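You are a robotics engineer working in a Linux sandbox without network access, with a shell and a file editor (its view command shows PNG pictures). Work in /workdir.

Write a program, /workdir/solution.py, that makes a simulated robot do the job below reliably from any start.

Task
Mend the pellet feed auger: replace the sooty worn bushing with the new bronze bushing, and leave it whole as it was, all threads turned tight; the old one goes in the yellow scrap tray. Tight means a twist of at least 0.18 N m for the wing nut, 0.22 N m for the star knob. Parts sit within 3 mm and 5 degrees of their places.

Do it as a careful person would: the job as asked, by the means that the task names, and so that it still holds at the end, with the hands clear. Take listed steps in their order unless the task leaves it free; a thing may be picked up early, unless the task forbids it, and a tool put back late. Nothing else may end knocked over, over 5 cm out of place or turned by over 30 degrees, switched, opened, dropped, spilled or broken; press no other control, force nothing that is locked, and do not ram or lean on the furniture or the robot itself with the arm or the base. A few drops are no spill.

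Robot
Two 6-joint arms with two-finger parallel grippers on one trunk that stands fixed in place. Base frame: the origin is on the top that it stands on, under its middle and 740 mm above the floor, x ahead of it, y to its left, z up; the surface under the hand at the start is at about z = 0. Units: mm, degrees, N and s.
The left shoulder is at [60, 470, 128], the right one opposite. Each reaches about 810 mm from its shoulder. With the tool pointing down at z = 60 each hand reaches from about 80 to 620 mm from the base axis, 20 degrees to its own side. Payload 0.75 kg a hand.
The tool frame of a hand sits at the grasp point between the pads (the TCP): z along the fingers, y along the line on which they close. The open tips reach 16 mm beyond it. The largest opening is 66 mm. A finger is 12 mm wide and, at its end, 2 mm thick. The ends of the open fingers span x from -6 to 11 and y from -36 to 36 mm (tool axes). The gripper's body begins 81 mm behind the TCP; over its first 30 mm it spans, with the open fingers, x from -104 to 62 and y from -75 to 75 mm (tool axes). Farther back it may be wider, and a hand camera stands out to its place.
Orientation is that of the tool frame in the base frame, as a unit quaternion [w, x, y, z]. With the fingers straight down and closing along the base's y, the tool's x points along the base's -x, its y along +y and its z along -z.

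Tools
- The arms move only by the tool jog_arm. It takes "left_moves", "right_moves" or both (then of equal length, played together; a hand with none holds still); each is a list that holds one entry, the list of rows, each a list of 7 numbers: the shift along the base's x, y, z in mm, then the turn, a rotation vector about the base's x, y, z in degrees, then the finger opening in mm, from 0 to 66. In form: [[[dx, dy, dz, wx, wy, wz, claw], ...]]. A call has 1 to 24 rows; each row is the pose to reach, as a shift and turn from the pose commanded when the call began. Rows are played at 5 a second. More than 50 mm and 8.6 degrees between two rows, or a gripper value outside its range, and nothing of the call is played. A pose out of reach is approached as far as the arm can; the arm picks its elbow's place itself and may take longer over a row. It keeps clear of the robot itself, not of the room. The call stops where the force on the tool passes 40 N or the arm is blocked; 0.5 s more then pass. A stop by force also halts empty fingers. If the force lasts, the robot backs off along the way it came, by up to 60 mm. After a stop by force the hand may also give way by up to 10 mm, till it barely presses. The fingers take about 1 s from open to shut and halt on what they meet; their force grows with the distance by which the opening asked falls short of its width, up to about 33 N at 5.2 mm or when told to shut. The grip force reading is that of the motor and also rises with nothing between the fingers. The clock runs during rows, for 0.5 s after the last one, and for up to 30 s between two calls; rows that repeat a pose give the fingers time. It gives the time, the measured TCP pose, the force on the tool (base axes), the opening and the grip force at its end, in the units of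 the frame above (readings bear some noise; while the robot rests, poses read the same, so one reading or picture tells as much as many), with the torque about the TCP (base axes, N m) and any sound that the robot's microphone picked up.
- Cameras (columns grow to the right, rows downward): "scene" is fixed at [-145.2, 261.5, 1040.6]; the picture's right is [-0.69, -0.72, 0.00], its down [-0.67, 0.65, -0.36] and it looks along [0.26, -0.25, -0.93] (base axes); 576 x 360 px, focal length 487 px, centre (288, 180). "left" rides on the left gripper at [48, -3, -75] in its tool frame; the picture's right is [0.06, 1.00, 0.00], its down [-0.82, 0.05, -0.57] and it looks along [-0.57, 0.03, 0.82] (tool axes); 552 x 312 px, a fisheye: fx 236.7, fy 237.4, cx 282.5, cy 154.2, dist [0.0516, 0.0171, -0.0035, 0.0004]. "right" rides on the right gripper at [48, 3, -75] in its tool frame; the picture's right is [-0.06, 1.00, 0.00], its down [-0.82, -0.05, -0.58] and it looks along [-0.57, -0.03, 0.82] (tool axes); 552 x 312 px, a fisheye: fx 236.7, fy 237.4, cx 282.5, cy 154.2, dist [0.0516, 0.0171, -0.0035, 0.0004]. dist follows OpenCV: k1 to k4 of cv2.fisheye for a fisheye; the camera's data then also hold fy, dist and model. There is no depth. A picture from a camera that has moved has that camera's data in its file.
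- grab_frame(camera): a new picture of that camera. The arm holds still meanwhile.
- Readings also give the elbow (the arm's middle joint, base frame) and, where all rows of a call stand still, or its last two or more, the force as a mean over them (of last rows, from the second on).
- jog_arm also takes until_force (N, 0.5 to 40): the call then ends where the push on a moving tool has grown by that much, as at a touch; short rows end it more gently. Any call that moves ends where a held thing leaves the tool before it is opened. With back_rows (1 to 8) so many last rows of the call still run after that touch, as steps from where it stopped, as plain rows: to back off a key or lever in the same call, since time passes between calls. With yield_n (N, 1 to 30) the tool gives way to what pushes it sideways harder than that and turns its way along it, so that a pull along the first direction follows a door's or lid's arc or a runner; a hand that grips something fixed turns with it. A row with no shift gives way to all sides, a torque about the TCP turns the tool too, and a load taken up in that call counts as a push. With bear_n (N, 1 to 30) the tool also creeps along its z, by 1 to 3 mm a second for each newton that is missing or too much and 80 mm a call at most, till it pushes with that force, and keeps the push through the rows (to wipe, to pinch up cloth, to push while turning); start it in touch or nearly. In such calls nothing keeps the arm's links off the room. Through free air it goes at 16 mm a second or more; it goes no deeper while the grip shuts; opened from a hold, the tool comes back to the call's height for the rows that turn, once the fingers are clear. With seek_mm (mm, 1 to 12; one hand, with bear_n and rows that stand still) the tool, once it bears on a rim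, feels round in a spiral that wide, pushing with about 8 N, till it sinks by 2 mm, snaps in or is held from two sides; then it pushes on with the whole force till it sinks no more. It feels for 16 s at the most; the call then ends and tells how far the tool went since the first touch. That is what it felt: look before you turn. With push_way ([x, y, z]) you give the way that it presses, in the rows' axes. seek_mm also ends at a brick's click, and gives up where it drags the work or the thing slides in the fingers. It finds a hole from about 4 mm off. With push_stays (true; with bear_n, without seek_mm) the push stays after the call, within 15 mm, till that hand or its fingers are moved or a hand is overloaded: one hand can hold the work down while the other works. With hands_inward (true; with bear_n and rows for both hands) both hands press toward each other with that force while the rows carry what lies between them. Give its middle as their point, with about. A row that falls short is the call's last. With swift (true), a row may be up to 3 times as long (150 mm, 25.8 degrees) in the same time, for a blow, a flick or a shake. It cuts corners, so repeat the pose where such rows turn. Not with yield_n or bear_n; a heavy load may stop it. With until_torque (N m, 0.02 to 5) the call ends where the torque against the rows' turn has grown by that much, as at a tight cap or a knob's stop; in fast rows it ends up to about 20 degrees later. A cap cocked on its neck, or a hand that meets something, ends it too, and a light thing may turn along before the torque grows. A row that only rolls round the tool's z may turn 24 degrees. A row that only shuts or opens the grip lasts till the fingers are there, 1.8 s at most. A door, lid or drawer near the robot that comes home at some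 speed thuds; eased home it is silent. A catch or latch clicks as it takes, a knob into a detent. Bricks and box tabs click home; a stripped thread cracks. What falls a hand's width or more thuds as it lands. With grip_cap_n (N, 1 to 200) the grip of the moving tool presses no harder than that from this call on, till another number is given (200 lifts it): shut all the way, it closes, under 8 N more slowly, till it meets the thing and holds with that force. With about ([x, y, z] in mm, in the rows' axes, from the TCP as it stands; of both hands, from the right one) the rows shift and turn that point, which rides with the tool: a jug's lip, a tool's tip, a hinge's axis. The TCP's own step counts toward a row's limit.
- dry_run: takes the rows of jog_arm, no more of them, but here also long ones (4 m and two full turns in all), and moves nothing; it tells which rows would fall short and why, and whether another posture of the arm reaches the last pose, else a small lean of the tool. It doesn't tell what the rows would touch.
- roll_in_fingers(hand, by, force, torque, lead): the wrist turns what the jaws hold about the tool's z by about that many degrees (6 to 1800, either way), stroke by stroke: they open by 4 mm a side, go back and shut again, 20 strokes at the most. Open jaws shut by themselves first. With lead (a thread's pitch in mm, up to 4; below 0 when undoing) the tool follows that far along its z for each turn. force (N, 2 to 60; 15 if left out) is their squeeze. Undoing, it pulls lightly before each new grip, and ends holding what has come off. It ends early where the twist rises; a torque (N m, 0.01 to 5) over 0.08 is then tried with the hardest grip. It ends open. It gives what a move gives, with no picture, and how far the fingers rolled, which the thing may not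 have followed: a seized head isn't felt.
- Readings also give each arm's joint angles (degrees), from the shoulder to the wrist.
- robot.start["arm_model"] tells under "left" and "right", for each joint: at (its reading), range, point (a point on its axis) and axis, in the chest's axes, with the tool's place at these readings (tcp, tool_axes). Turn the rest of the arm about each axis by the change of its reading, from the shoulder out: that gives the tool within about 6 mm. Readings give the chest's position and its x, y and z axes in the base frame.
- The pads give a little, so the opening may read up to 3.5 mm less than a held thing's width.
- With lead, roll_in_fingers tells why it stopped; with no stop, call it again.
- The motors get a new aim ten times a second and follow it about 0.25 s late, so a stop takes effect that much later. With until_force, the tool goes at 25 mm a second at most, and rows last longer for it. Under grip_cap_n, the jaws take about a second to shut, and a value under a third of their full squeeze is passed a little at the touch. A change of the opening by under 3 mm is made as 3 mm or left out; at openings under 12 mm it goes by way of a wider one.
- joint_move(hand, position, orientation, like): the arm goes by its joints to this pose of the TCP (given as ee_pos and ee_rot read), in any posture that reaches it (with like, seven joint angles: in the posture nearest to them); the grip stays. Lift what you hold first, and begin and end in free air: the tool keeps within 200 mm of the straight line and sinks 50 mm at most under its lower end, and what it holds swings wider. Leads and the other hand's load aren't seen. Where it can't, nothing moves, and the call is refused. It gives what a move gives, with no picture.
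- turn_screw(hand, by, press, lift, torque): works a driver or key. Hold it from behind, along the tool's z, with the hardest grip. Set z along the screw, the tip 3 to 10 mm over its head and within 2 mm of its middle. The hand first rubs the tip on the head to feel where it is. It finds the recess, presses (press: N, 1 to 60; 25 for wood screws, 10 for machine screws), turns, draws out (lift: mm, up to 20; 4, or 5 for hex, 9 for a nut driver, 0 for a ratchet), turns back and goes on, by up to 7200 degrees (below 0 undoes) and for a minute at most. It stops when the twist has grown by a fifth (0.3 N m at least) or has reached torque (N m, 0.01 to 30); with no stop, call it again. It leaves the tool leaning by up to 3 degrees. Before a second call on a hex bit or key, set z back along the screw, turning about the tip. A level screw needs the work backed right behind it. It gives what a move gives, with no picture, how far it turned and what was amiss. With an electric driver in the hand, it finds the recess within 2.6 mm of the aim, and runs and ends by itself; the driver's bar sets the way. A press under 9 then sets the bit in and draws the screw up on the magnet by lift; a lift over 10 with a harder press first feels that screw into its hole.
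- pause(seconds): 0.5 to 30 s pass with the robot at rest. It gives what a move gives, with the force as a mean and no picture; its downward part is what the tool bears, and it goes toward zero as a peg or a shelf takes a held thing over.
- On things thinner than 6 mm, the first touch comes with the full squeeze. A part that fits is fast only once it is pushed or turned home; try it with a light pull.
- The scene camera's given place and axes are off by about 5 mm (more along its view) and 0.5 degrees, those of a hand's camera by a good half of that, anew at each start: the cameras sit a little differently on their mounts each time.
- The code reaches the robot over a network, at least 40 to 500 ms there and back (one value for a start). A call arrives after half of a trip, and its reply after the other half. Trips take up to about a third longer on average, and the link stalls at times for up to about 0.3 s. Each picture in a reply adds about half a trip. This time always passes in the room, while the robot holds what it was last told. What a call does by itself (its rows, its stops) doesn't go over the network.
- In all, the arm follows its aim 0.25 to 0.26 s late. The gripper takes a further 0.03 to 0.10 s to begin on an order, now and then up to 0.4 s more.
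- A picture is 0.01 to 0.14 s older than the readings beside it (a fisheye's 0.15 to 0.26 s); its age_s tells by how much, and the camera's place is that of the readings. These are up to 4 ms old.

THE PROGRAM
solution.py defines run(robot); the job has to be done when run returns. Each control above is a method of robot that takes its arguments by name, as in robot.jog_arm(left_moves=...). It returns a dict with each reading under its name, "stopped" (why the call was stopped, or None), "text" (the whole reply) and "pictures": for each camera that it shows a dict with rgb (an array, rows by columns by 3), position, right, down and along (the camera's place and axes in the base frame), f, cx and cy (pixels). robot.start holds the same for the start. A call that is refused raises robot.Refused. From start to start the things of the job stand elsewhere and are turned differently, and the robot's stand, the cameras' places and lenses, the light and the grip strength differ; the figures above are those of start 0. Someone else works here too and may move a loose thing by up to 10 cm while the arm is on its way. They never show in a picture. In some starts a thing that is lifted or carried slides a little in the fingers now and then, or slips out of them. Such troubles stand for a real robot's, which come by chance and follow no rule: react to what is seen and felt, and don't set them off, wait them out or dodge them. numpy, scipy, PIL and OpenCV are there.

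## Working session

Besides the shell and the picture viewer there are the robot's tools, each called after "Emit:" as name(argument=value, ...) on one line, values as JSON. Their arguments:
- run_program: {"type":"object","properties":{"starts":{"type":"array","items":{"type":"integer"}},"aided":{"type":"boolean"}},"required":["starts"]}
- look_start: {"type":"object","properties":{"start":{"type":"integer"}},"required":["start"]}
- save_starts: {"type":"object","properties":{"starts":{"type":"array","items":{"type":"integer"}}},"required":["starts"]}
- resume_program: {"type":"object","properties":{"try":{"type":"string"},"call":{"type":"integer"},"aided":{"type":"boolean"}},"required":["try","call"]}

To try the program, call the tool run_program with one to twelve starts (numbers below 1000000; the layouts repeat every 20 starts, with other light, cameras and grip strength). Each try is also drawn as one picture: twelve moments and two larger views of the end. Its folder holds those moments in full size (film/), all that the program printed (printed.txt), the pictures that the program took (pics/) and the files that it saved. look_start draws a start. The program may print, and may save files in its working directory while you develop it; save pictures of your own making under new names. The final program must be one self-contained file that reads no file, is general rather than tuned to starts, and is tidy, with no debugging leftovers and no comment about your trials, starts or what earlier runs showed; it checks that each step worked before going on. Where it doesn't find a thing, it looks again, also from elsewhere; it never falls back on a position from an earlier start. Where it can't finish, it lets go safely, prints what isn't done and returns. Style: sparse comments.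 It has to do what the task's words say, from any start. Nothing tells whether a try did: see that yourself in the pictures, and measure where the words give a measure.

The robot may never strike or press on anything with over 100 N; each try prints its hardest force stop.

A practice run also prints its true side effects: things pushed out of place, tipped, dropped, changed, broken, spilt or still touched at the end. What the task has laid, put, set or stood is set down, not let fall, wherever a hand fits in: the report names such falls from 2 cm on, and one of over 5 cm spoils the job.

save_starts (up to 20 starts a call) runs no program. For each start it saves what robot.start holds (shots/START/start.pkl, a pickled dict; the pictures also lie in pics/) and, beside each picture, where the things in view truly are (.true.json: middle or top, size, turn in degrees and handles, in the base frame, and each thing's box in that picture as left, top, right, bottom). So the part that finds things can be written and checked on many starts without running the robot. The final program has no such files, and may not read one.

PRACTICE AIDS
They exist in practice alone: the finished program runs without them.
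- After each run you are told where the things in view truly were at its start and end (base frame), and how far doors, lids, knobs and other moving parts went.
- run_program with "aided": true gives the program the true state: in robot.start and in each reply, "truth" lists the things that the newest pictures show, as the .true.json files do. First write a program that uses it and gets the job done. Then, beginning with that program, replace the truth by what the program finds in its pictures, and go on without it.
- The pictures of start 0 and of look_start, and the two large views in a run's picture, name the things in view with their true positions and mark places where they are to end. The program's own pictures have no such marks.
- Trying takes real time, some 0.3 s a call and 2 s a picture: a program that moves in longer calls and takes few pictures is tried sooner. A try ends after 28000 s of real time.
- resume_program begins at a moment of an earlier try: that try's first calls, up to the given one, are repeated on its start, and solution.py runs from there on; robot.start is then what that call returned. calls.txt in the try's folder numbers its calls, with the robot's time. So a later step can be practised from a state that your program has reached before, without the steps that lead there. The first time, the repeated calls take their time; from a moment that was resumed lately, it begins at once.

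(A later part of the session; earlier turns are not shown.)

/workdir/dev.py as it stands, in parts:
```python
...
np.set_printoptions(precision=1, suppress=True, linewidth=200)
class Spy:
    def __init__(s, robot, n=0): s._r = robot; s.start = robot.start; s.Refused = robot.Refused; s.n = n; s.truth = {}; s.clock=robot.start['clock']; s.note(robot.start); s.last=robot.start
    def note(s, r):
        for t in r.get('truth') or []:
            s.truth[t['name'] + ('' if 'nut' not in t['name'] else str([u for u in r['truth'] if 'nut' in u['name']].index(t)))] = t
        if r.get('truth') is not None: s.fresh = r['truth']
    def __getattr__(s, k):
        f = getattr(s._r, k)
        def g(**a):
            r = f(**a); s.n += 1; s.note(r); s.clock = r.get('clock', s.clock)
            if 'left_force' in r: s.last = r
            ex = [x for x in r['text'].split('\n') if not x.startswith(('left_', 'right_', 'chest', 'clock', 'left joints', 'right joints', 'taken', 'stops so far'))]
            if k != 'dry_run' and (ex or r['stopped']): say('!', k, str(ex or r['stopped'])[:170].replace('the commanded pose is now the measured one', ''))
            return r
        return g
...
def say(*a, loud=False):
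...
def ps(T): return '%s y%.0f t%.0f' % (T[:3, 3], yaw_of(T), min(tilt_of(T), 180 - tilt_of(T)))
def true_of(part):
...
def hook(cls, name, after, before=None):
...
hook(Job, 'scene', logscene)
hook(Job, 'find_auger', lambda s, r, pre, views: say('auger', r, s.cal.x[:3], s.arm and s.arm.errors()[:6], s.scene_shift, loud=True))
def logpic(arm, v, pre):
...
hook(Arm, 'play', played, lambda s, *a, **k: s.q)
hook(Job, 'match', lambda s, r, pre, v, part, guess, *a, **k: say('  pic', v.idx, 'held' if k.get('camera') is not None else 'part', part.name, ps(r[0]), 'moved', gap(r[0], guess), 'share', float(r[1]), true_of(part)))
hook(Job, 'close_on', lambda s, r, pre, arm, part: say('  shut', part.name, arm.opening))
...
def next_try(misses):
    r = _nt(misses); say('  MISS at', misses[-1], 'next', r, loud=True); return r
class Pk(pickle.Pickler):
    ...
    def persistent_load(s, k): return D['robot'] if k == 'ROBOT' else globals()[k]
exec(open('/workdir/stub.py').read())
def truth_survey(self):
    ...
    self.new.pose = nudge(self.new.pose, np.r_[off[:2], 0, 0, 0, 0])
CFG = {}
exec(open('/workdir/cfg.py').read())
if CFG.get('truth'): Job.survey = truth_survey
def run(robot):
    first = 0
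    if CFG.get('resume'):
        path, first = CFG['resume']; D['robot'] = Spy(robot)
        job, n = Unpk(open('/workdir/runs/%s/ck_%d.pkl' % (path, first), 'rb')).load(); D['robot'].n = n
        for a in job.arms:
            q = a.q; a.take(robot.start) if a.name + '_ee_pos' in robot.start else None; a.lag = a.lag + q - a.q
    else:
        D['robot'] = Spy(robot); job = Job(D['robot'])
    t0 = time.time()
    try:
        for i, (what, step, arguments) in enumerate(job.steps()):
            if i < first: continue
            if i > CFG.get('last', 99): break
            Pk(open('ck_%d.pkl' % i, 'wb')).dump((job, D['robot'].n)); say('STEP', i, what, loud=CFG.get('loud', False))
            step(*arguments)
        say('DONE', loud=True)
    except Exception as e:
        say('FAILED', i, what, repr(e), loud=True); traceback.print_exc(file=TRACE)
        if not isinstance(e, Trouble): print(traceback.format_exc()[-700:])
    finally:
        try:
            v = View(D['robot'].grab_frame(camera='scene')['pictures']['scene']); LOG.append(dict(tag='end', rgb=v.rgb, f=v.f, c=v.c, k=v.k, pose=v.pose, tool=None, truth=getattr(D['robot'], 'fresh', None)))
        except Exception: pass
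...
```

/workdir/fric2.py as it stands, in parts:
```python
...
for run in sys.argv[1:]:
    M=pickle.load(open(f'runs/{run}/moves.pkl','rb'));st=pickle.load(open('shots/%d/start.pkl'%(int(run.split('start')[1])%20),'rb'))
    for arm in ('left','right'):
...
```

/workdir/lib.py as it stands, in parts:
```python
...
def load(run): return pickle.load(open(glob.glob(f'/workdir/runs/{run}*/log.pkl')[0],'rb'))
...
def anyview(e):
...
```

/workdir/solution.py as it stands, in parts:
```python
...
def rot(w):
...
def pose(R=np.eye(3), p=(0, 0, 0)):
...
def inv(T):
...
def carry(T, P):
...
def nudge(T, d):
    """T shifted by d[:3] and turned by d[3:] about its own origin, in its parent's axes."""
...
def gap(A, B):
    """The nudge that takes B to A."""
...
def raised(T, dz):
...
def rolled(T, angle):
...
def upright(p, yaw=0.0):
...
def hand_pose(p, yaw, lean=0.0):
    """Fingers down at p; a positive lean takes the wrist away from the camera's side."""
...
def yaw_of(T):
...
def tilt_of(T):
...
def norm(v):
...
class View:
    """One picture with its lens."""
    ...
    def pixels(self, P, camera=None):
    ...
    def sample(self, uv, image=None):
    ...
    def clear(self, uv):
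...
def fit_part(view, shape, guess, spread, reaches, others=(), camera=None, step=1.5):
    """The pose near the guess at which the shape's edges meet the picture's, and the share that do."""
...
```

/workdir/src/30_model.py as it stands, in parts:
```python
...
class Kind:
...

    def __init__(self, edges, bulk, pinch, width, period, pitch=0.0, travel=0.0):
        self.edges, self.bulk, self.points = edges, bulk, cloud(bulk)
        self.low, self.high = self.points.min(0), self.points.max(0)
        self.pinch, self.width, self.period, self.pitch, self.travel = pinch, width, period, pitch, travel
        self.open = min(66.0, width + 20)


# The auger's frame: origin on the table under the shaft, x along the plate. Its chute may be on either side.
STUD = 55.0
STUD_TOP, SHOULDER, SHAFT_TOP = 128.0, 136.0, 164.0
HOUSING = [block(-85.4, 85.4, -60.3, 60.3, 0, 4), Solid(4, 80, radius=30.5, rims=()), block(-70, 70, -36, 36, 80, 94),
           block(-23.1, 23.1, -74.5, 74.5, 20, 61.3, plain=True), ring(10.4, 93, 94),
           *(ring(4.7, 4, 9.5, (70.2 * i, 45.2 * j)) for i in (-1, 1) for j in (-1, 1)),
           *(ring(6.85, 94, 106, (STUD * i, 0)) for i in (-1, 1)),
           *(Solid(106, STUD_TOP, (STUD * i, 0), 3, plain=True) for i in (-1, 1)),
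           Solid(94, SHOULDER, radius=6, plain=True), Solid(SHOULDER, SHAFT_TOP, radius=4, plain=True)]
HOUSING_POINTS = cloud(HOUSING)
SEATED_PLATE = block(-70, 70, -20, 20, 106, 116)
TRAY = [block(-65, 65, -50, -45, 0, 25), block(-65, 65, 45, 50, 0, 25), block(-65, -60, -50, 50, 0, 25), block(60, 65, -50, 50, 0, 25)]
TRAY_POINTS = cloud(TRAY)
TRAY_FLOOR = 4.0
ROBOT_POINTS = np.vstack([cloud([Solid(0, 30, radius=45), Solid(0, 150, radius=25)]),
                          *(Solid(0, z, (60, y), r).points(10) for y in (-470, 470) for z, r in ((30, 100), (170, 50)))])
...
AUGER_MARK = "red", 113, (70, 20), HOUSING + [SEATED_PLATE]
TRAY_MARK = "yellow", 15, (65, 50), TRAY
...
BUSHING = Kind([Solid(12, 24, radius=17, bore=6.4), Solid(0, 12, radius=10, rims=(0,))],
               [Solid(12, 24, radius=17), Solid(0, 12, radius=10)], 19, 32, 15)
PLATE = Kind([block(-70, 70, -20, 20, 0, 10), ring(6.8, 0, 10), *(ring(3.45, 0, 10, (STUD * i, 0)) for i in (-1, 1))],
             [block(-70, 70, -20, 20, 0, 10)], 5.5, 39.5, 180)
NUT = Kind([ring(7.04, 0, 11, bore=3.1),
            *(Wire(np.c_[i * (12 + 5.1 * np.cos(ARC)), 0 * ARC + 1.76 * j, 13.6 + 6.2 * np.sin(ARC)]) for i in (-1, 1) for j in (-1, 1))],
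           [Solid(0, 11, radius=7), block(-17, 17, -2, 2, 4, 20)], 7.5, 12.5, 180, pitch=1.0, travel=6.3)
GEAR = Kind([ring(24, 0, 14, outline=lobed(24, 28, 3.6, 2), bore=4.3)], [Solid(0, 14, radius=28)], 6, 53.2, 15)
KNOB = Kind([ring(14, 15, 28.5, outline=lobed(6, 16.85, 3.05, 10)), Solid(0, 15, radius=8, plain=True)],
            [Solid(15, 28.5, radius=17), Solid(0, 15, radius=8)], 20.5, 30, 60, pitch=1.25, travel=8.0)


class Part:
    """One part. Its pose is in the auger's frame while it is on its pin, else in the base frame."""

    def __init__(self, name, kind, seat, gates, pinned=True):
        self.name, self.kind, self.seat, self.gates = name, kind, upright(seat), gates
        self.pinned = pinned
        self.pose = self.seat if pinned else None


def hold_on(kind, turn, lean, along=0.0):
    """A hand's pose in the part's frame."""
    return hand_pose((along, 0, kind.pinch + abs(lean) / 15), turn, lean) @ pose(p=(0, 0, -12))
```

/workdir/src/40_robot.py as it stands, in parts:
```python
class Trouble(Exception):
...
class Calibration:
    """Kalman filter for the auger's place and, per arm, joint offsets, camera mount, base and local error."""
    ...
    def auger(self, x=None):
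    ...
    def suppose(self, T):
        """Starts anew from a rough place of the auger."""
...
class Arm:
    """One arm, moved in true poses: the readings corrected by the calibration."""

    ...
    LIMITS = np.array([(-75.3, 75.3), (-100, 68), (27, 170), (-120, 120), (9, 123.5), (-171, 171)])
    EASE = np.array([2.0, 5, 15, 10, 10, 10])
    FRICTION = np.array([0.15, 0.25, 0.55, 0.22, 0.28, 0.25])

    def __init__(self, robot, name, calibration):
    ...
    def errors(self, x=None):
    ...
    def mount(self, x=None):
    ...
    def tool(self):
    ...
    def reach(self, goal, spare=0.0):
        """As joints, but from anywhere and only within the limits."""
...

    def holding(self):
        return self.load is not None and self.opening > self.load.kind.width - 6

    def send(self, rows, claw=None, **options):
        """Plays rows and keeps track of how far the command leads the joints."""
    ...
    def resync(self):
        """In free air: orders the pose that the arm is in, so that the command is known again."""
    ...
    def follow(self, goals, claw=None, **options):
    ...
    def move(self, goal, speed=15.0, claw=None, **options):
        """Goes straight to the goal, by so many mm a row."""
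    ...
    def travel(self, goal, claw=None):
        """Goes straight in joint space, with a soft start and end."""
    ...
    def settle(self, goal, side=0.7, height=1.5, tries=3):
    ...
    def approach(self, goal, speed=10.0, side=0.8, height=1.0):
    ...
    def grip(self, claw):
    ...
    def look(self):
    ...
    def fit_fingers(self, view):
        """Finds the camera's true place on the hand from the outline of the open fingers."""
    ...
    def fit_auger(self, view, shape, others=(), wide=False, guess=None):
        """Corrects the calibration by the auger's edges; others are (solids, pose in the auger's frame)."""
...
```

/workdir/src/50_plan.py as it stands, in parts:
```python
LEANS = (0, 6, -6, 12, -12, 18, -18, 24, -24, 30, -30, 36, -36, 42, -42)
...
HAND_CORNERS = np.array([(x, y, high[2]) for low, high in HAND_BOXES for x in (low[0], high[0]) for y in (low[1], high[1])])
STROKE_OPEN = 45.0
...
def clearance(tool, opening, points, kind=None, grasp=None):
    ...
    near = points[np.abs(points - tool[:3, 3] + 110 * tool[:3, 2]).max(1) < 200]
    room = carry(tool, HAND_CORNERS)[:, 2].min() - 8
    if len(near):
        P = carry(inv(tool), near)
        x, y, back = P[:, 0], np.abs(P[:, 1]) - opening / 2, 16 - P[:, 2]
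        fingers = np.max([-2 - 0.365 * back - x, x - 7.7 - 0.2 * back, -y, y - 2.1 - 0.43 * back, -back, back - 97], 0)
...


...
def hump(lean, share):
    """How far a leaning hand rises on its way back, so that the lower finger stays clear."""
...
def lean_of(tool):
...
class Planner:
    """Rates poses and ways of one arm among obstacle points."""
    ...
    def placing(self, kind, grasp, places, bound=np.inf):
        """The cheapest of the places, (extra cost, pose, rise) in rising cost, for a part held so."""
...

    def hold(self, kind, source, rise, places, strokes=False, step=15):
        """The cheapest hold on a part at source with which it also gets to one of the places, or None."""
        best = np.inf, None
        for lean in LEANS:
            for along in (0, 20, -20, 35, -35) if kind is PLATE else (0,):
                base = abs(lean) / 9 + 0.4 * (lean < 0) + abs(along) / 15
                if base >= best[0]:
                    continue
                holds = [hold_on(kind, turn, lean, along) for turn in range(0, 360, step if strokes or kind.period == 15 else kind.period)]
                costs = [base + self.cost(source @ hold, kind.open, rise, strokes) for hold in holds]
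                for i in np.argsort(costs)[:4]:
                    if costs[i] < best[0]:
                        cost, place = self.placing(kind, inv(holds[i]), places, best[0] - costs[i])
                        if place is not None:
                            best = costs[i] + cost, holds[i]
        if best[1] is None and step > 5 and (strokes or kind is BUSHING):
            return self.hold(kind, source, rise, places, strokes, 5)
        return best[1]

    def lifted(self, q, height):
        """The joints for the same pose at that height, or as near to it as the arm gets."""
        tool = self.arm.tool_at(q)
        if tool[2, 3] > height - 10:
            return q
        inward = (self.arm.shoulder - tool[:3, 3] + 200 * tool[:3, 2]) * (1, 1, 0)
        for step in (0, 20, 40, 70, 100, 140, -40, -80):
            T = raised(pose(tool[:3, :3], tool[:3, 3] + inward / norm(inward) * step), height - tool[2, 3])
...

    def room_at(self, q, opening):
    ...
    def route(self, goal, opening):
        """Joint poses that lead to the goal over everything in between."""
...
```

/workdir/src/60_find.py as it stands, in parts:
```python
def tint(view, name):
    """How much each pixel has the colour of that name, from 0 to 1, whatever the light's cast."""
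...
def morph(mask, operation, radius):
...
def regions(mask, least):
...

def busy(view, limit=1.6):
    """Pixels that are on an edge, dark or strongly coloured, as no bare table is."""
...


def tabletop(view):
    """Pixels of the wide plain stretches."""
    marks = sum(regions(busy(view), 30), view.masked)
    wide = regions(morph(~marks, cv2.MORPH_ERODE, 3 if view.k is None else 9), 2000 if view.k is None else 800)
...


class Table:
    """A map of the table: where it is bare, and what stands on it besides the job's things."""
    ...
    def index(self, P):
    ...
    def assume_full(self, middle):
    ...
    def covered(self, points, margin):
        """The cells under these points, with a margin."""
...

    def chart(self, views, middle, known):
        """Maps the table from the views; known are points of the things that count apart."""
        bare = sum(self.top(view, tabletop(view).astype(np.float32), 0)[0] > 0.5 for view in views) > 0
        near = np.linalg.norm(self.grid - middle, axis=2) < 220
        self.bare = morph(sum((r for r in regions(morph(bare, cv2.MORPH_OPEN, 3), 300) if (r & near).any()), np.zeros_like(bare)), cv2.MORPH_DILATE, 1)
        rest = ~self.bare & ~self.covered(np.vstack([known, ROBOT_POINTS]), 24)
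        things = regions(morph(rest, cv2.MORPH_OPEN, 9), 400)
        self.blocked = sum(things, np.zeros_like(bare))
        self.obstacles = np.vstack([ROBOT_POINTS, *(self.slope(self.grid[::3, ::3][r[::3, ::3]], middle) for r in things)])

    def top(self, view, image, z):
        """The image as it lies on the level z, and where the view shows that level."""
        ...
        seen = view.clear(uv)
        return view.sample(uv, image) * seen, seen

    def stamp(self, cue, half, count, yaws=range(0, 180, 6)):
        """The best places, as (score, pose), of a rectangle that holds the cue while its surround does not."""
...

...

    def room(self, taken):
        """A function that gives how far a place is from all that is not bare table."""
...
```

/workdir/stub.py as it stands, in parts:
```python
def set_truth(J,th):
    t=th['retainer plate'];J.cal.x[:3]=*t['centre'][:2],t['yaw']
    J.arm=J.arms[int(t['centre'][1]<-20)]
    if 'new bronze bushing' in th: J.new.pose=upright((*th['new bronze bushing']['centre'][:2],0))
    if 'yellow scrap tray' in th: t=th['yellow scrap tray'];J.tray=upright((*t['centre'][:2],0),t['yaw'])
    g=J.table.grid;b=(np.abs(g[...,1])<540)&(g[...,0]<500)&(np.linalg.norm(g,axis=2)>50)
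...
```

```bash
cd /workdir; sed -n '/STEP 1 /,/STEP 2 /p' runs/020_start6/trace.txt | tail -22 | cut -c1-170; echo; sed -n '/STEP 3 /,/STEP 4 /p' runs/020_start6/trace.txt | tail -24 | head -12| cut -c1-170; echo;  sed -n '/STEP 9 /,/STEP 10 /p' runs/020_start6/trace.txt | sed -n '10,28p;58,80p' | cut -c1-170
```

```text
55 94s     mv [288.6 111.9 187.5] y-31 t0 err [-0.6  0.2 -0.  -0.1  0.1 -0.8] op 29.80 F [-0.7  2.3 -1.6] tw -0.12
56 97s     mv [287.9 112.  187.7] y150 t0 err [-1.3  0.3  0.2  0.   0.1  0.1] op 30.00 F [-3.7  5.9 -0.2] tw 0.04
57 99s     mv [289.8 111.1 188.4] y-30 t0 err [ 0.6 -0.6  0.3 -0.1 -0.1 -0.4] op 29.90 F [-0.8  2.  -0.1] tw -0.05
58 103s     mv [289.3 111.1 188.3] y150 t0 err [ 0.1 -0.6  0.2 -0.1  0.   0.1] op 29.90 F [ 0.5 -2.1  1.4] tw -0.02
59 105s     mv [288.6 111.6 188.7] y-30 t0 err [-0.6 -0.1 -0.  -0.   0.  -0.4] op 29.90 F [0.  1.8 1.9] tw -0.04
60 109s     mv [288.1 111.6 188.8] y150 t0 err [-1.1 -0.1  0.   0.2  0.2  0.1] op 30.00 F [-4.6  6.8  0.1] tw 0.05
61 111s     mv [289.6 111.1 189.4] y-30 t0 err [ 0.4 -0.6  0.  -0.1 -0.1 -0.3] op 30.00 F [-1.7  3.7  0. ] tw -0.08
62 115s     mv [289.1 111.3 189.4] y150 t0 err [-0.1 -0.4  0.  -0.   0.   0.1] op 29.80 F [ 0.4 -1.9  1.6] tw 0.07
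63 117s     mv [288.7 111.7 190.1] y-30 t0 err [-0.5 -0.   0.1 -0.   0.  -0.6] op 29.90 F [-1.4  1.7  1.2] tw -0.05
64 120s     mv [288.9 111.3 190.1] y150 t0 err [-0.3 -0.4  0.1 -0.   0.   0.2] op 30.20 F [-1.3  1.   0.6] tw -0.03
65 123s     mv [288.9 111.8 190.2] y-30 t0 err [-0.3  0.1 -0.3  0.1 -0.1 -0.4] op 30.20 F [-2.5  5.5 -0.1] tw 0.01
66 124s     mv [289.5 111.4 198.4] y-30 t0 err [ 0.4 -0.3  0.9 -0.1  0.  -0. ] op 30.20 F [-5.6  6.9 -5.4] tw -0.00
67 125s     mv [289.5 111.7 218.7] y-30 t0 err [ 0.   0.3  0.3 -0.   0.   0.1] op 30.20 F [-6.   7.9 -6.6] tw -0.04
69 126s   pic 11 held star knob [-0.1 -0.  32.6] y5 t0 moved [-0.1 -0.   0.1 -0.1  0.3  4.5] share 0.93 [([286.0, 110.0, 201.0], 84.0, 0)]
70 130s     mv [260.4 319.4 183.6] y-85 t1 err [ 0.3 -0.9  3.6 -0.7 -0.3  0.2] op 30.20 F [ 5.8 -4.4  3.5] tw 0.02
71 131s     mv [259.8 320.8  67.8] y-86 t0 err [-0.3  0.5  0.2  0.2  0.  -0.3] op 30.20 F [ 1.4 -0.2  4.3] tw 0.04
73 132s   pic 12 held star knob [-0.4 -0.1 32.9] y6 t0 moved [-0.3 -0.1  0.3 -0.1 -0.2  1.1] share 1.00 [([257.0, 320.0, 49.0], 28.0, 0)]
74 134s     mv [260.6 319.6  38.3] y-84 t0 err [ 0.5 -0.8 -0.6  0.2  0.3  0.5] op 30.20 F [ 2.  -0.1  4.1] tw -0.02
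75 135s     mv [261.5 319.1  32.2] y-84 t0 err [ 1.3 -1.3  1.3 -0.2  0.2  0.1] op 30.20 F [ 0.8 -0.9 16.3] tw -0.03
77 138s     mv [261.6 320.   67.9] y-84 t0 err [ 0.2  0.8  0.5  0.1 -0.1  0.1] op 44.10 F [-0.5 -0.1 -5.8] tw -0.02
79 139s   pic 13 part star knob [261.5 318.7  -1. ] y-90 t0 moved [ 0.4  0.2 -1.  -0.   0.  -0.1] share 1.00 [([259.0, 318.0, 15.0], 30.0, 0)]
79 139s STEP 2 take off the drive gear

127 233s     mv [289.  166.1 139.9] y150 t0 err [ 0.2 -0.3  0.8  0.1 -0.1  0.1] op 12.00 F [-4.2  4.5 -0.2] tw 0.04
128 235s     mv [288.2 166.7 140.3] y-30 t0 err [-0.6  0.3  0.7  0.1  0.3 -0.5] op 12.00 F [-2.9  3.8  1.5] tw -0.08
129 239s     mv [288.9 166.  140.6] y150 t0 err [ 0.1 -0.4  1.   0.1 -0.1 -0. ] op 12.10 F [-3.3  5.5  0.1] tw -0.00
130 242s     mv [288.1 166.4 141. ] y-30 t0 err [-0.7 -0.   0.9  0.3  0.2 -0.6] op 12.00 F [-3.4  4.1  1.1] tw -0.03
131 246s     mv [289.3 165.8 140.9] y151 t0 err [ 0.5 -0.6  0.8 -0.  -0.   0.4] op 12.10 F [-1.1  1.2 -0.2] tw 0.05
132 248s     mv [288.  166.7 141.6] y-30 t0 err [-0.8  0.3  1.   0.3  0.2 -0.7] op 12.10 F [-4.1  4.8  0.4] tw -0.08
133 252s     mv [289.2 165.7 141.5] y150 t0 err [ 0.4 -0.7  0.9  0.   0.1  0.1] op 12.10 F [-3.5  4.8  0.1] tw -0.00
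134 255s     mv [287.8 166.7 141.8] y-31 t0 err [-1.   0.3  0.7  0.3  0.3 -0.8] op 12.10 F [-3.7  4.8  1.4] tw -0.06
135 259s     mv [289.1 166.  142. ] y150 t0 err [ 0.3 -0.4  0.9  0.1 -0.1  0.2] op 12.10 F [-0.8  0.9  0.9] tw 0.02
136 261s     mv [288.3 166.4 142.3] y-30 t0 err [-0.5 -0.   0.7  0.2  0.1 -0.5] op 12.00 F [-0.9  1.4  1.2] tw -0.01
137 265s     mv [289.6 165.6 142.4] y150 t0 err [ 0.8 -0.8  0.8 -0.1 -0.   0.3] op 12.10 F [ 0.9 -0.6  2.5] tw -0.02
138 268s     mv [287.9 166.4 142.7] y-30 t0 err [-0.9 -0.   0.9  0.2  0.2 -0.6] op 12.10 F [-2.7  2.9  0.7] tw -0.01

326 557s   pic 43 held first wing nut [ 1.1 -0.2 19.8] y0 t1 moved [ 0.2 -0.1  0.3 -0.1  0.7  1.1] share 0.81 [([220.0, 398.0, 10.0], 120.0, 0), ([418.0, 458.0, 45.0], 18
327 561s     mv [418.7 460.3 329.3] y-1 t0 err [-1.8 -0.2 -0.7 -0.1 -0.1 -0.2] op 12.90 F [-0.1 -0.1 -5.4] tw -0.03
328 564s     mv [270.   89.4 328. ] y-44 t1 err [-0.6 -1.4 -2.   0.3  0.1  0. ] op 12.90 F [-5.3  9.4 -7.3] tw -0.07
329 566s     mv [290.   54.8 158.1] y-45 t0 err [ 0.1 -0.9 -1.7  0.2  0.3 -0.1] op 12.90 F [ 1.9 -3.1  3.6] tw -0.03
331 567s   pic 44 auger True 0.63 193 corr [ 0.1  0.1 -0.1  0.  -0.  -0. ] at [290.2  55.4 157.1] y-44 t0
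331 567s   pic 44 held first wing nut [ 1.1 -0.1 19.9] y-0 t1 moved [-0.   0.1  0.1  0.   0.2 -0.7] share 0.88 [([220.0, 398.0, 10.0], 120.0, 0), ([286.0, 55.0, 147.0], 1
332 568s     mv [290.3  54.8 149.9] y-46 t1 err [ 0.5 -0.9 -2.   0.2  0.1 -0.4] op 12.90 F [  7.2 -12.8   1.8] tw 0.01
333 569s     mv [290.3  54.8 149.9] y-45 t1 err [ 0.5 -0.9 -2.   0.2  0.1  0.2] op 12.90 F [ 3.1 -5.7 -1. ] tw -0.01
334 570s     mv [289.9  55.1 146.8] y-45 t1 err [ 0.1 -0.6  4.4 -0.1 -0.  -0.1] op 12.90 F [  5.8 -10.    3. ] tw 0.00
335 571s     mv [289.3  55.8 151. ] y-45 t1 err [-0.6  0.7 -0.8  0.3  0.1 -0.2] op 12.90 F [-1.3  1.5 -6.9] tw 0.06
335 571s   MISS at [0.6 0.1] next [-0.8 -0.4]
336 572s     mv [288.9  54.8 151.7] y-45 t1 err [-0.5 -1.7 -0.2 -0.1  0.2  0.1] op 12.90 F [  6.  -12.    2.2] tw -0.01
337 573s     mv [289.8  55.5 151.6] y-45 t1 err [ 0.4 -1.  -0.3  0.  -0.1 -0.3] op 12.90 F [  5.9 -10.7   1.8] tw 0.02
338 574s     mv [289.3  55.8 142.1] y-45 t1 err [-0.  -0.7 -0.3 -0.2  0.   0.2] op 12.90 F [  4.9 -10.3   2.8] tw -0.04
339 575s     mv [289.2  55.7 142.1] y-45 t1 err [-0.1 -0.   1.9 -0.2 -0.1  0. ] op 12.90 F [ 1.2 -0.9 11.4] tw 0.05
340 577s     mv [288.1  56.6 141.9] y135 t1 err [-1.3  0.9  0.7  0.2  0.2  0.4] op 12.90 F [-6.   7.6 -0.7] tw 0.05
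341 581s     mv [289.1  55.7 142. ] y-45 t1 err [-0.2 -0.   0.8 -0.1 -0.1  0. ] op 12.90 F [-2.4  5.3 -0.2] tw -0.00
342 584s     mv [288.2  56.6 141.6] y135 t1 err [-1.2  0.9  0.9  0.3  0.3  0.2] op 12.90 F [-3.2  4.6  2. ] tw 0.05
343 588s     mv [289.2  55.5 141.4] y-45 t1 err [-0.1 -0.2  0.7  0.  -0.1 -0.1] op 12.90 F [-4.5  7.8  0.4] tw -0.04
374 663s   pic 45 auger True 0.76 186 corr [-0.3  0.1 -0.  -0.  -0.  -0. ] at [288.7  54.6 169.2] y-123 t0
374 663s   pic 45 part first wing nut [289.2  56.6 116.7] y-87 t0 moved [-0.1  0.4  0.7 -0.   0.   3.1] share 0.82 [([220.0, 398.0, 10.0], 120.0, 0), ([285.0, 55.0, 126.0
375 664s     mv [287.8  54.9 169.5] y-123 t0 err [-0.4  0.3  0.3  0.1  0.1  0.3] op 27.00 F [-0.7  3.1 -3.9] tw -0.02
375 664s STEP 10 fit the second wing nut
```

```bash
cd /workdir; cp src/70_job.py old/70_job_v2.py
python3 - <<'E'
s=open('src/60_find.py').read()
a=s.index("def busy(");b=s.index("def tabletop(")
s=s[:a]+'''def busy(view, limit):
    """Pixels that are on an edge or dark, as no bare table is."""
    lab = cv2.GaussianBlur(view.lab, (0, 0), 0.9)
    slope = np.hypot(*(np.linalg.norm(cv2.Sobel(lab, cv2.CV_32F, i, 1 - i) / 8, axis=2) for i in (0, 1)))
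    return (slope > limit) | (lab[..., 0] < 30)


'''+s[b:]
s=s.replace("marks = sum(regions(busy(view), 30), view.masked)","marks = sum(regions(busy(view, 1.6), 30), view.masked | (np.linalg.norm(view.lab[..., 1:], axis=2) > 30))")
a=s.index("    def chart(");b=s.index("    def top(")
s=s[:a]+'''    def chart(self, views, middle, known):
        """Maps the table from the views; known are points of the things that count apart."""
        bare = sum(self.top(view, tabletop(view), 0)[0] > 0.5 for view in views) > 0
        near, none = np.linalg.norm(self.grid - middle, axis=2) < 250, np.zeros_like(bare)
        bare = sum((r for r in regions(morph(bare, cv2.MORPH_OPEN, 3), 2500) if (r & near).any()), none)
        rest = ~morph(bare, cv2.MORPH_DILATE, 1) & ~self.covered(np.vstack([known, ROBOT_POINTS]), 24)
        blocked = morph(morph(rest, cv2.MORPH_OPEN, 9), cv2.MORPH_CLOSE, 12)
        self.bare = morph(bare, cv2.MORPH_DILATE, 1) & ~blocked
        self.obstacles = np.vstack([ROBOT_POINTS, *(self.slope(self.grid[::3, ::3][r[::3, ::3]], middle) for r in regions(blocked, 300))])

'''+s[b:]
s=s.replace("return view.sample(uv, image) * seen, seen","return view.sample(uv, image.astype(np.float32)) * seen, seen")
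a=s.index("    def stamp(");b=s.index("    def room(")
s=s[:a]+'''    def stamp(self, cue, seen, half, count, yaws=range(0, 180, 6)):
        """The best places, as (score, pose), of a rectangle that holds the cue while its surround does not."""
        def mean(part):
            return np.divide(*(cv2.filter2D(a.astype(np.float32), -1, part / part.sum()) + b for a, b in ((cue, 0), (seen, 0.15))))

        n = int(norm(half) / self.CELL) + 6
        cells = np.stack(np.mgrid[-n:n + 1, -n:n + 1], -1) * self.CELL
        outs = [(np.abs(cells @ rot(Z * yaw)[:2, :2]) - half).max(-1) for yaw in yaws]
        scores = [mean(out < 0) - 1.5 * mean((out > 5) & (out < 22)) for out in outs]
        best, turn, found = np.max(scores, 0), np.argmax(scores, 0), []
        for _ in range(count):
            i = np.unravel_index(best.argmax(), best.shape)
            found.append((best[i], upright(self.grid[i], yaws[turn[i]])))
            best[np.linalg.norm(self.grid - self.grid[i], axis=2) < max(40, 0.7 * max(half))] = -1
        return [place for place in found if place[0] > 0.12]

    def spot(self, view, colour, z, half, shape):
        """Places of a big coloured thing whose edges the view bears out, as (score, pose), the best first."""
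        found = []
        for score, guess in self.stamp(*self.top(view, tint(view, colour), z), half, 3):
            T, share = fit_part(view, shape, guess, np.diag(np.square([8, 8, 3, 0.7, 0.7, 6])), (7, 5, 4, 3, 3, 2, 2, 2), step=4)
            found.append((score * share, upright(T[:3, 3] * (1, 1, 0), yaw_of(T))))
        return sorted(found, key=lambda place: -place[0])

    def blobs(self, views, points, colour, half):
        """Places of small things that the views show on the table, apart from the things that the points stand for."""
        relief = np.zeros(self.bare.shape, np.float32)
        np.maximum.at(relief, self.index(points), points[:, 2])
        relief = cv2.dilate(cv2.morphologyEx(relief, cv2.MORPH_CLOSE, np.ones((5, 5), np.uint8)), np.ones((3, 3), np.uint8))
        cue, weight = 0, 0
        for view in views:
            marks = tint(view, colour) if colour else morph(busy(view, 3.5), cv2.MORPH_CLOSE, 2)
            top, seen = self.top(view, marks, 10)
            eye = view.pose[:3, 3]
            for z in (3, *range(10, int(min(self.TALLEST, eye[2])), 10)):
                seen &= relief[self.index(self.grid + (eye - self.grid) * max(z - 10, 0) / (eye[2] - 10))] < z
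            cue, weight = cue + top * seen, weight + seen
        yaws = range(0, 180, 6) if half[0] > 2 * half[1] else (0,)
        return [T for _, T in self.stamp(cue / np.maximum(weight, 1), weight > 0, half, 4, yaws)]

'''+s[b:]
open('src/60_find.py','w').write(s)

s=open('src/30_model.py').read()
s=s.replace('''    def __init__(self, edges, bulk, pinch, width, period, pitch=0.0, travel=0.0):''','''    def __init__(self, edges, bulk, pinch, width, period, pitch=0.0, travel=0.0, tumbles=1):''')
s=s.replace('''        self.open = min(66.0, width + 20)
''','''        self.open = min(66.0, width + 20)
        # How it can rest on the table: upright, on its side and upside down.
        self.rests = [np.eye(4), pose(rot(Y * 90), (-pinch, 0, self.high[0])), pose(rot(Y * 180), Z * self.high[2])][:tumbles]
''')
s=s.replace("19, 32, 15)","19, 32, 15, tumbles=3)").replace("6, 53.2, 15)","6, 53.2, 15, tumbles=2)").replace("pitch=1.25, travel=8.0)","pitch=1.25, travel=8.0, tumbles=3)")
a=s.index("class Part:")
s=s[:a]+'''class Part:
    """One part. Its pose is in the auger's frame while it is on its pin, else in the base frame, or None if not known."""

    def __init__(self, name, kind, seat, gates, colour=None, pinned=True):
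        self.name, self.kind, self.seat, self.gates, self.colour = name, kind, upright(seat), gates, colour
        self.pinned, self.pose, self.last_seen = pinned, self.seat if pinned else None, None

    def rest(self):
        return round(tilt_of(self.pose) / 90)

    def lose(self, T):
        self.pinned, self.pose, self.last_seen = False, None, T[:3, 3]


def hold_on(kind, turn, lean, along=0.0):
    """A hand's pose in the part's frame."""
    height = kind.pinch + (abs(lean) / 15 if abs(lean) < 60 else -2.5 * (abs(lean) > 110))
    return hand_pose((along, 0, height), turn, lean) @ pose(p=(0, 0, -PADS))


'''
s=s.replace("# The auger's frame","PADS = 12.0  # how far beyond the TCP the pads pinch\n# The auger's frame")
open('src/30_model.py','w').write(s)

s=open('src/50_plan.py').read()
s=s.replace('''    room = carry(tool, HAND_CORNERS)[:, 2].min() - 8
''','''    room = carry(tool, HAND_CORNERS)[:, 2].min() - 8
    if carry(tool, [(x, y * opening / 2, 16) for x in (-2, 7.7) for y in (-1, 1)])[:, 2].min() < -1:
        return 0.0
''')
a=s.index("    def hold(");b=s.index("    def lifted(")
s=s[:a]+'''    def hold(self, kind, source, rise, places, strokes=False, step=15):
        """The cheapest hold on a part at source with which it also gets to one of the places, or None."""
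        if not places:
            return None
        best, slant = (np.inf, None), (tilt_of(source) + tilt_of(places[0][1])) / 2
        turns = range(0, 360, step if strokes or kind.period == 15 else kind.period)
        for lean in LEANS:
            for along in (0, 20, -20, 35, -35) if kind is PLATE else (0,):
                base = abs(lean) / 9 + 0.4 * (lean < 0) + abs(along) / 15
                if base >= best[0]:
                    continue
                if slant < 20:
                    holds = [hold_on(kind, turn, lean, along) for turn in turns]
                else:
                    holds = [hold_on(kind, 0, lean - slant), hold_on(kind, 180, lean + slant)]
                costs = [base + self.cost(source @ hold, kind.open, rise, strokes) for hold in holds]
                for i in np.argsort(costs)[:4]:
                    if costs[i] < best[0]:
                        cost, place = self.placing(kind, inv(holds[i]), places, best[0] - costs[i])
                        if place is not None:
                            best = costs[i] + cost, holds[i]
        if best[1] is None and step > 5 and slant < 20 and (strokes or kind is BUSHING):
            return self.hold(kind, source, rise, places, strokes, 5)
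        return best[1]

'''+s[b:]
open('src/50_plan.py','w').write(s)
s=open('src/40_robot.py').read()
s=s.replace('''    def holding(self):
        return self.load is not None and self.opening > self.load.kind.width - 6

''','')
open('src/40_robot.py','w').write(s)
E
cat > src/65_bench.py <<'E'
class Bench:
    """What is known of the things on the table, and the moving about and looking that keeps it true."""

    HOVER = 35.0

    def __init__(self, robot):
        self.robot, self.cal, self.table = robot, Calibration(), Table()
        self.arms = [Arm(robot, name, self.cal) for name in ("left", "right")]
        self.old = Part("worn bushing", BUSHING, (0, 0, 82), (SHAFT_TOP, SHOULDER, 94))
        self.new = Part("new bushing", BUSHING, (0, 0, 82), (SHAFT_TOP, SHOULDER, 94), "bronze", pinned=False)
        self.plate = Part("retainer plate", PLATE, (0, 0, 106), (SHAFT_TOP, SHOULDER, STUD_TOP), "red")
        self.nuts = [Part(f"{which} wing nut", NUT, (STUD * i, 0, 116), (STUD_TOP,)) for which, i in (("first", 1), ("second", -1))]
        self.gear = Part("drive gear", GEAR, (0, 0, SHOULDER), (SHAFT_TOP,))
        self.knob = Part("star knob", KNOB, (0, 0, 150), (SHAFT_TOP,))
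        self.parts = [self.old, self.new, self.plate, *self.nuts, self.gear, self.knob]
        self.tray, self.scene_shift = None, np.zeros(3)

    @property
    def arm(self):
        """The arm that works on the auger."""
        return self.arms[0]

    def where(self, part):
        return self.cal.auger() @ part.pose if part.pinned else part.pose

    def holder(self, part):
        return next((arm for arm in self.arms if arm.load is part), None)

    def lying(self, without=None):
        """The parts that are in no hand and whose place is known."""
        return [p for p in self.parts if p is not without and p.pose is not None]

    def things(self, without=None):
        """Points on the auger, the tray and the parts."""
        points = [carry(self.cal.auger(), HOUSING_POINTS), *(carry(self.where(p), p.kind.points) for p in self.lying(without))]
        return np.vstack(points + ([] if self.tray is None else [carry(self.tray, TRAY_POINTS)]))

    def planner(self, arm, without=None):
        return Planner(arm, np.vstack([self.things(without), self.table.obstacles]))

    def hiders(self, arm, without=None):
        """What may hide edges, as (solids, pose)."""
        solids = [(p.kind.bulk, self.where(p)) for p in self.lying(without)]
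        return solids + ([(arm.load.kind.bulk, arm.tool @ arm.grasp)] if arm.load else [])

    def check_load(self, arm):
        if arm.load and arm.opening < 2:
            part, arm.load = arm.load, None
            part.lose(arm.tool @ arm.grasp)
            raise Trouble(f"the {part.name} slipped out of the fingers")

    def go(self, arm, goal, claw=66.0):
        """Takes the hand through free air to a true pose, or to joint angles; a hand that holds something stays shut."""
        claw = None if arm.load else claw
        for _ in range(2):
            q = goal if np.ndim(goal) == 1 else arm.reach(goal, spare=0.4)
            if q is None:
                raise Trouble("a pose is out of reach")
            if arm.adrift:
                arm.resync()
            for stop in self.planner(arm).route(q, max(arm.opening, claw or 0)):
                reply = arm.travel(stop, claw)
                self.check_load(arm)
                if reply["stopped"]:
                    break
            if np.abs(arm.q - q).max() < 2.5:
                return
        raise Trouble("the arm is held up on its way")

    def home(self, arm):
        if np.abs(arm.q - Arm.HOME).max() > 3:
            self.go(arm, Arm.HOME)

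    def use(self, arm):
        """Clears the other arm away, and calibrates this one before its first work."""
        self.home(self.arms[arm is self.arm])
        if not arm.calibrated and not self.calibrate(arm):
            raise Trouble(f"the {arm.name} hand cannot make out the auger")

    def glance(self, arm, target, distance, floor, turn=0.0):
        """Takes the hand, no lower than floor, to where its camera looks down on the target; tells whether it can."""
        planner, best, out = self.planner(arm), (np.inf, None), target - arm.shoulder
        for lean in (20, 5, 35, -10, -25, -40):
            for aside in (0, 25, -25, 55, -55, 90, -90):
                hand = hand_pose((0, 0, 0), np.degrees(np.arctan2(out[1], out[0])) + arm.side * (turn + aside), lean)
                hand[:3, 3] = target - carry(hand, arm.lens[:3, 3] + rot(-Y * 18) @ Z * distance)
                hand[2, 3] = max(hand[2, 3], floor)
                cost = abs(lean - 15) / 25 + abs(aside) / 60
                if cost < best[0]:
                    best = min(best, (cost + planner.cost(hand, 66.0, 0), hand), key=lambda option: option[0])
        if best[1] is not None:
            self.go(arm, best[1])
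        return best[1] is not None

    def see_auger(self, arm, wide=False):
        view, to_auger = arm.look(), inv(self.cal.auger())
        plated = self.plate.pinned and self.plate.pose[2, 3] < self.plate.seat[2, 3] + 3
        shape = HOUSING + [SEATED_PLATE] * int(plated)
        others = [(solids, to_auger @ T) for solids, T in self.hiders(arm, self.plate if plated else None)]
        if wide and arm.opening > 60:
            arm.fit_fingers(view)
        view.fits = arm.fit_auger(view, shape, others, wide)
        if wide and plated and not view.fits:
            for _, T in self.table.spot(view, *AUGER_MARK)[:1]:
                T = rolled(T, 180 * (T[:3, 0] @ self.cal.auger()[:3, 0] < 0))
                view.fits = arm.fit_auger(view, shape, others, wide, inv(T) @ view.pose)
        return view

    def calibrate(self, arm):
        """Looks at the auger from several sides; tells whether it is there."""
        good = 0
        for n, turn in enumerate((60, 0, -60, 120, 20, -100, 80)):
            if self.glance(arm, self.cal.auger()[:3, 3] + Z * 100, *((215, 225) if good else (250, 255)), turn):
                good += self.see_auger(arm, wide=True).fits
            if good >= 4 or (n >= 2 and not good):
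                break
        arm.calibrated = good >= 2
        return arm.calibrated

    def scene(self):
        for arm in self.arms:
            self.home(arm)
        view = View(self.robot.grab_frame(camera="scene")["pictures"]["scene"])
        view.pose = pose(p=self.scene_shift) @ view.read
        return view

    def overview(self, arm):
        """Pictures of the table from high above."""
        self.home(self.arms[arm is self.arm])
        return [self.see_auger(arm) if arm.calibrated else arm.look()
                for x, y in ((230, -140), (180, 60), (330, 60), (180, 300), (330, 420))
                if self.glance(arm, np.array([x, y * arm.side, 0.0]), 420, 305)]

    def sweeps(self, near, views=None):
        """Ever wider looks for something, each a list of views."""
        if views:
            yield views
        arm = next((arm for arm in self.arms if arm.load), self.arm)
        if near is not None:
            self.use(arm)
            for turn in (0, 80):
                yield [arm.look()] if self.glance(arm, near * (1, 1, 0), 330, 200, turn) else []
        yield [self.scene(), *self.overview(arm)]
        self.use(self.arms[arm is self.arm])
        yield self.overview(self.arms[arm is self.arm])

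    def find_auger(self, views):
        """Tries the likeliest places of the auger until a hand's camera bears one out."""
        found = [(score, T, view) for view in views for score, T in self.table.spot(view, *AUGER_MARK)]
        for _, T, view in sorted(found, key=lambda place: -place[0])[:2]:
            self.cal.suppose(T)
            self.table.assume_full(T[:3, 3])
            self.arms.sort(key=lambda arm: norm(arm.shoulder - T[:3, 3]))
            self.home(self.arms[1])
            if self.calibrate(self.arm):
                self.scene_shift = (self.cal.auger()[:3, 3] - T[:3, 3]) * (view.k is None)
                return True
        self.table = Table()
        return False

    def find_tray(self, views=None):
        for views in self.sweeps(None if views else self.tray[:3, 3], views):
            found = [(score + 0.1 * (view.k is not None), T) for view in views
                     for score, T in self.table.spot(view, *TRAY_MARK) if score > 0.25]
            if found:
                self.tray = max(found, key=lambda place: place[0])[1]
                return
        raise Trouble("the yellow tray is not to be found")

    def survey(self):
        scene = self.scene()
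        if not self.find_auger([scene]) and not any(self.find_auger(self.overview(arm)) for arm in list(self.arms)):
            raise Trouble("the auger is not to be found")
        scene.pose = pose(p=self.scene_shift) @ scene.read
        views = [scene, *self.overview(self.arm)]
        self.find_tray(views)
        self.table.chart(views, self.cal.auger()[:3, 3], self.things())
        self.search(self.new, views)

    def match(self, view, part, guesses, spread, camera=None, others=()):
        """Fits the part's edges from each guess; gives the best pose and its share of edges met."""
        reaches = (12, 9, 7, 5, 4, 3, 2, 2) if max(spread[:3]) > 2 else (7, 5, 4, 3, 2, 2)
        fits = [fit_part(view, part.kind.edges, guess, np.diag(np.square(spread)), reaches, others, camera) for guess in guesses]
        return max(fits, key=lambda fit: fit[1])

    def see_part(self, arm, part, guesses=None, view=None):
        """Corrects the part's pose from a close look; tells whether it is there."""
        view = view or (self.see_auger(arm) if part.pinned else arm.look())
        turns = {NUT: range(-75, 91, 15), KNOB: range(-24, 25, 12), GEAR: (-5, 0, 5)}.get(part.kind, (0,))
        guesses = [rolled(T, turn) for T in guesses or [self.where(part)] for turn in (turns if tilt_of(T) < 45 else (0,))]
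        spread = [0.7, 0.7, 2, 0.3, 0.3, 6] if part.pinned else [3, 3, 1.5, 0.3, 0.3, 6]
        T, share = self.match(view, part, guesses, spread, others=[(HOUSING, self.cal.auger()), *self.hiders(arm, part)])
        if share < 0.55:
            return False
        if part.pinned:
            local = inv(self.cal.auger()) @ T
            part.pose = upright((*part.seat[:2, 3], local[2, 3]), yaw_of(local))
        else:
            rest = part.kind.rests[round(tilt_of(T) / 90)]
            part.pose = pose(rot(Z * yaw_of(T @ inv(rest))) @ rest[:3, :3], T[:3, 3])
        return True

    def see_load(self, arm, view=None):
        """Finds how the part sits in the fingers, also where it has slid or swung in them."""
        view, part = view or arm.look(), arm.load
        self.check_load(arm)
        spread = [1.5, 0.3, 1.5, 0.7, 2, 5 if part.kind is NUT else 2]
        guesses = [rolled(arm.grasp, turn) for turn in ((0, -22, 22) if part.kind is NUT else (0,))]
        T, share = self.match(view, part, guesses, spread, arm.mount())
        if share < 0.7:
            pads = pose(p=Z * PADS)
            guesses = [pads @ pose(rot(Y * tip), (x, 0, z)) @ inv(pads) @ guess for guess in guesses
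                       for x in (-4, 0, 4) for z in (0, 4) for tip in (-9, 0, 9)]
            T, share = max((T, share + 0.1), self.match(view, part, guesses, spread, arm.mount()), key=lambda fit: fit[1])
        if share > 0.6:
            arm.grasp = T
        return view

    def blobs(self, part, views):
        points = np.vstack([self.things(part), self.table.obstacles])
        return self.table.blobs(views, points, part.colour, part.kind.high[:2] if part.kind is PLATE else [part.kind.high[0]] * 2)

    def inspect(self, part, blob):
        """Looks closely at something on the table; tells whether it is the part."""
        for arm, distance in ((arm, distance) for arm in self.arms for distance in (150, 210) if not arm.load):
            if norm(blob[:3, 3] - arm.shoulder) > 760:
                continue
            self.use(arm)
            if self.glance(arm, blob[:3, 3] + Z * 10, distance, 80):
                view = arm.look()
                near = [T for T in self.blobs(part, [view]) if norm(T[:3, 3] - blob[:3, 3]) < 40]
                guesses = [rolled(T, yaw) @ rest for T in near[:1] for i, rest in enumerate(part.kind.rests)
                           for yaw in (range(0, 360, 15) if i == 1 else (0,))]
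                return bool(guesses) and self.see_part(arm, part, guesses, view)
        return False

    def on_pin(self, part):
        """Looks whether a part that was let go over its pin has come to rest on it."""
        seat = self.cal.auger() @ part.seat
        if part.last_seen is None or norm((part.last_seen - seat[:3, 3])[:2]) > 15:
            return False
        self.use(self.arm)
        if not self.glance(self.arm, seat[:3, 3] + Z * 20, 160, SHAFT_TOP + 55, 45):
            return False
        part.pinned, part.pose = True, part.seat
        heights = (part.kind.travel,) if part.kind.pitch else (0, *(gate - seat[2, 3] for gate in part.gates[1:]))
        if not self.see_part(self.arm, part, [raised(seat, height) for height in heights]):
            part.pinned, part.pose = False, None
        return part.pinned

    def search(self, part, views=None):
        """Finds a part whose place is not known."""
        if part.pose is not None or self.holder(part) or self.on_pin(part):
            return
        for views in self.sweeps(part.last_seen, views):
            if views and any(self.inspect(part, blob) for blob in self.blobs(part, views)[:3]):
                return
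        raise Trouble(f"the {part.name} is not to be found")


E
cat > src/70_job.py <<'E'
def next_try(misses):
    """The likeliest offset of the pin, given the offsets at which the part caught on it."""
    grid = np.mgrid[-6:6.1:0.4, -6:6.1:0.4].reshape(2, -1).T
    chance = (1 + (grid ** 2).sum(1) / 6) ** -2.5
    for miss in misses:
        chance *= 1 - 0.9 / (1 + (np.linalg.norm(grid - miss, axis=1) / 1.1) ** 6)
    return grid[cv2.GaussianBlur(chance.reshape(31, 31), (0, 0), 1.5).argmax()]


class Job(Bench):
    """The steps of the repair. Each goes on from however the things then are, so it can be tried again."""

    TIGHT = 0.55  # read at the wrist, whose own friction is in it

    def steps(self):
        stack = [self.plate, *self.nuts, self.gear, self.knob]
        return [("find the auger, the tray and the new bushing", self.survey, ()),
                *((f"take off the {part.name}", self.take_off, (part,)) for part in stack[::-1]),
                ("put the worn bushing in the tray", self.scrap, ()),
                *((f"fit the {part.name}", self.fit, (part,)) for part in (self.new, *stack)),
                ("clear the hands", self.withdraw, ())]

    def spots(self, part, rest=0, near=None):
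        """Free places on the table, as (cost, pose, rise), the best first."""
        room = self.table.room(self.things(part))
        near = self.cal.auger()[:3, 3] + (30, 190 * self.arm.side, 0) if near is None else near
        half = part.kind.high[1] if part.kind is PLATE else part.kind.high[0]
        places = []
        for p in self.table.cells(20):
            if room(p) > half + 25 and norm(p - near) < 450:
                for yaw in range(0, 360, 30):
                    T = upright(p, yaw)
                    free = min(map(room, carry(T, [(-50, 0, 0), (0, 0, 0), (50, 0, 0)]))) if part.kind is PLATE else room(p)
                    if free > half + 25:
                        places.append((norm(p - near) / 120 + max(0, half + 50 - free) / 12, T @ part.kind.rests[rest], self.HOVER))
        return sorted(places, key=lambda place: place[0])[:2000]

    def seats(self, part):
        seat, rise = self.cal.auger() @ part.seat, part.gates[0] + 12 - part.seat[2, 3]
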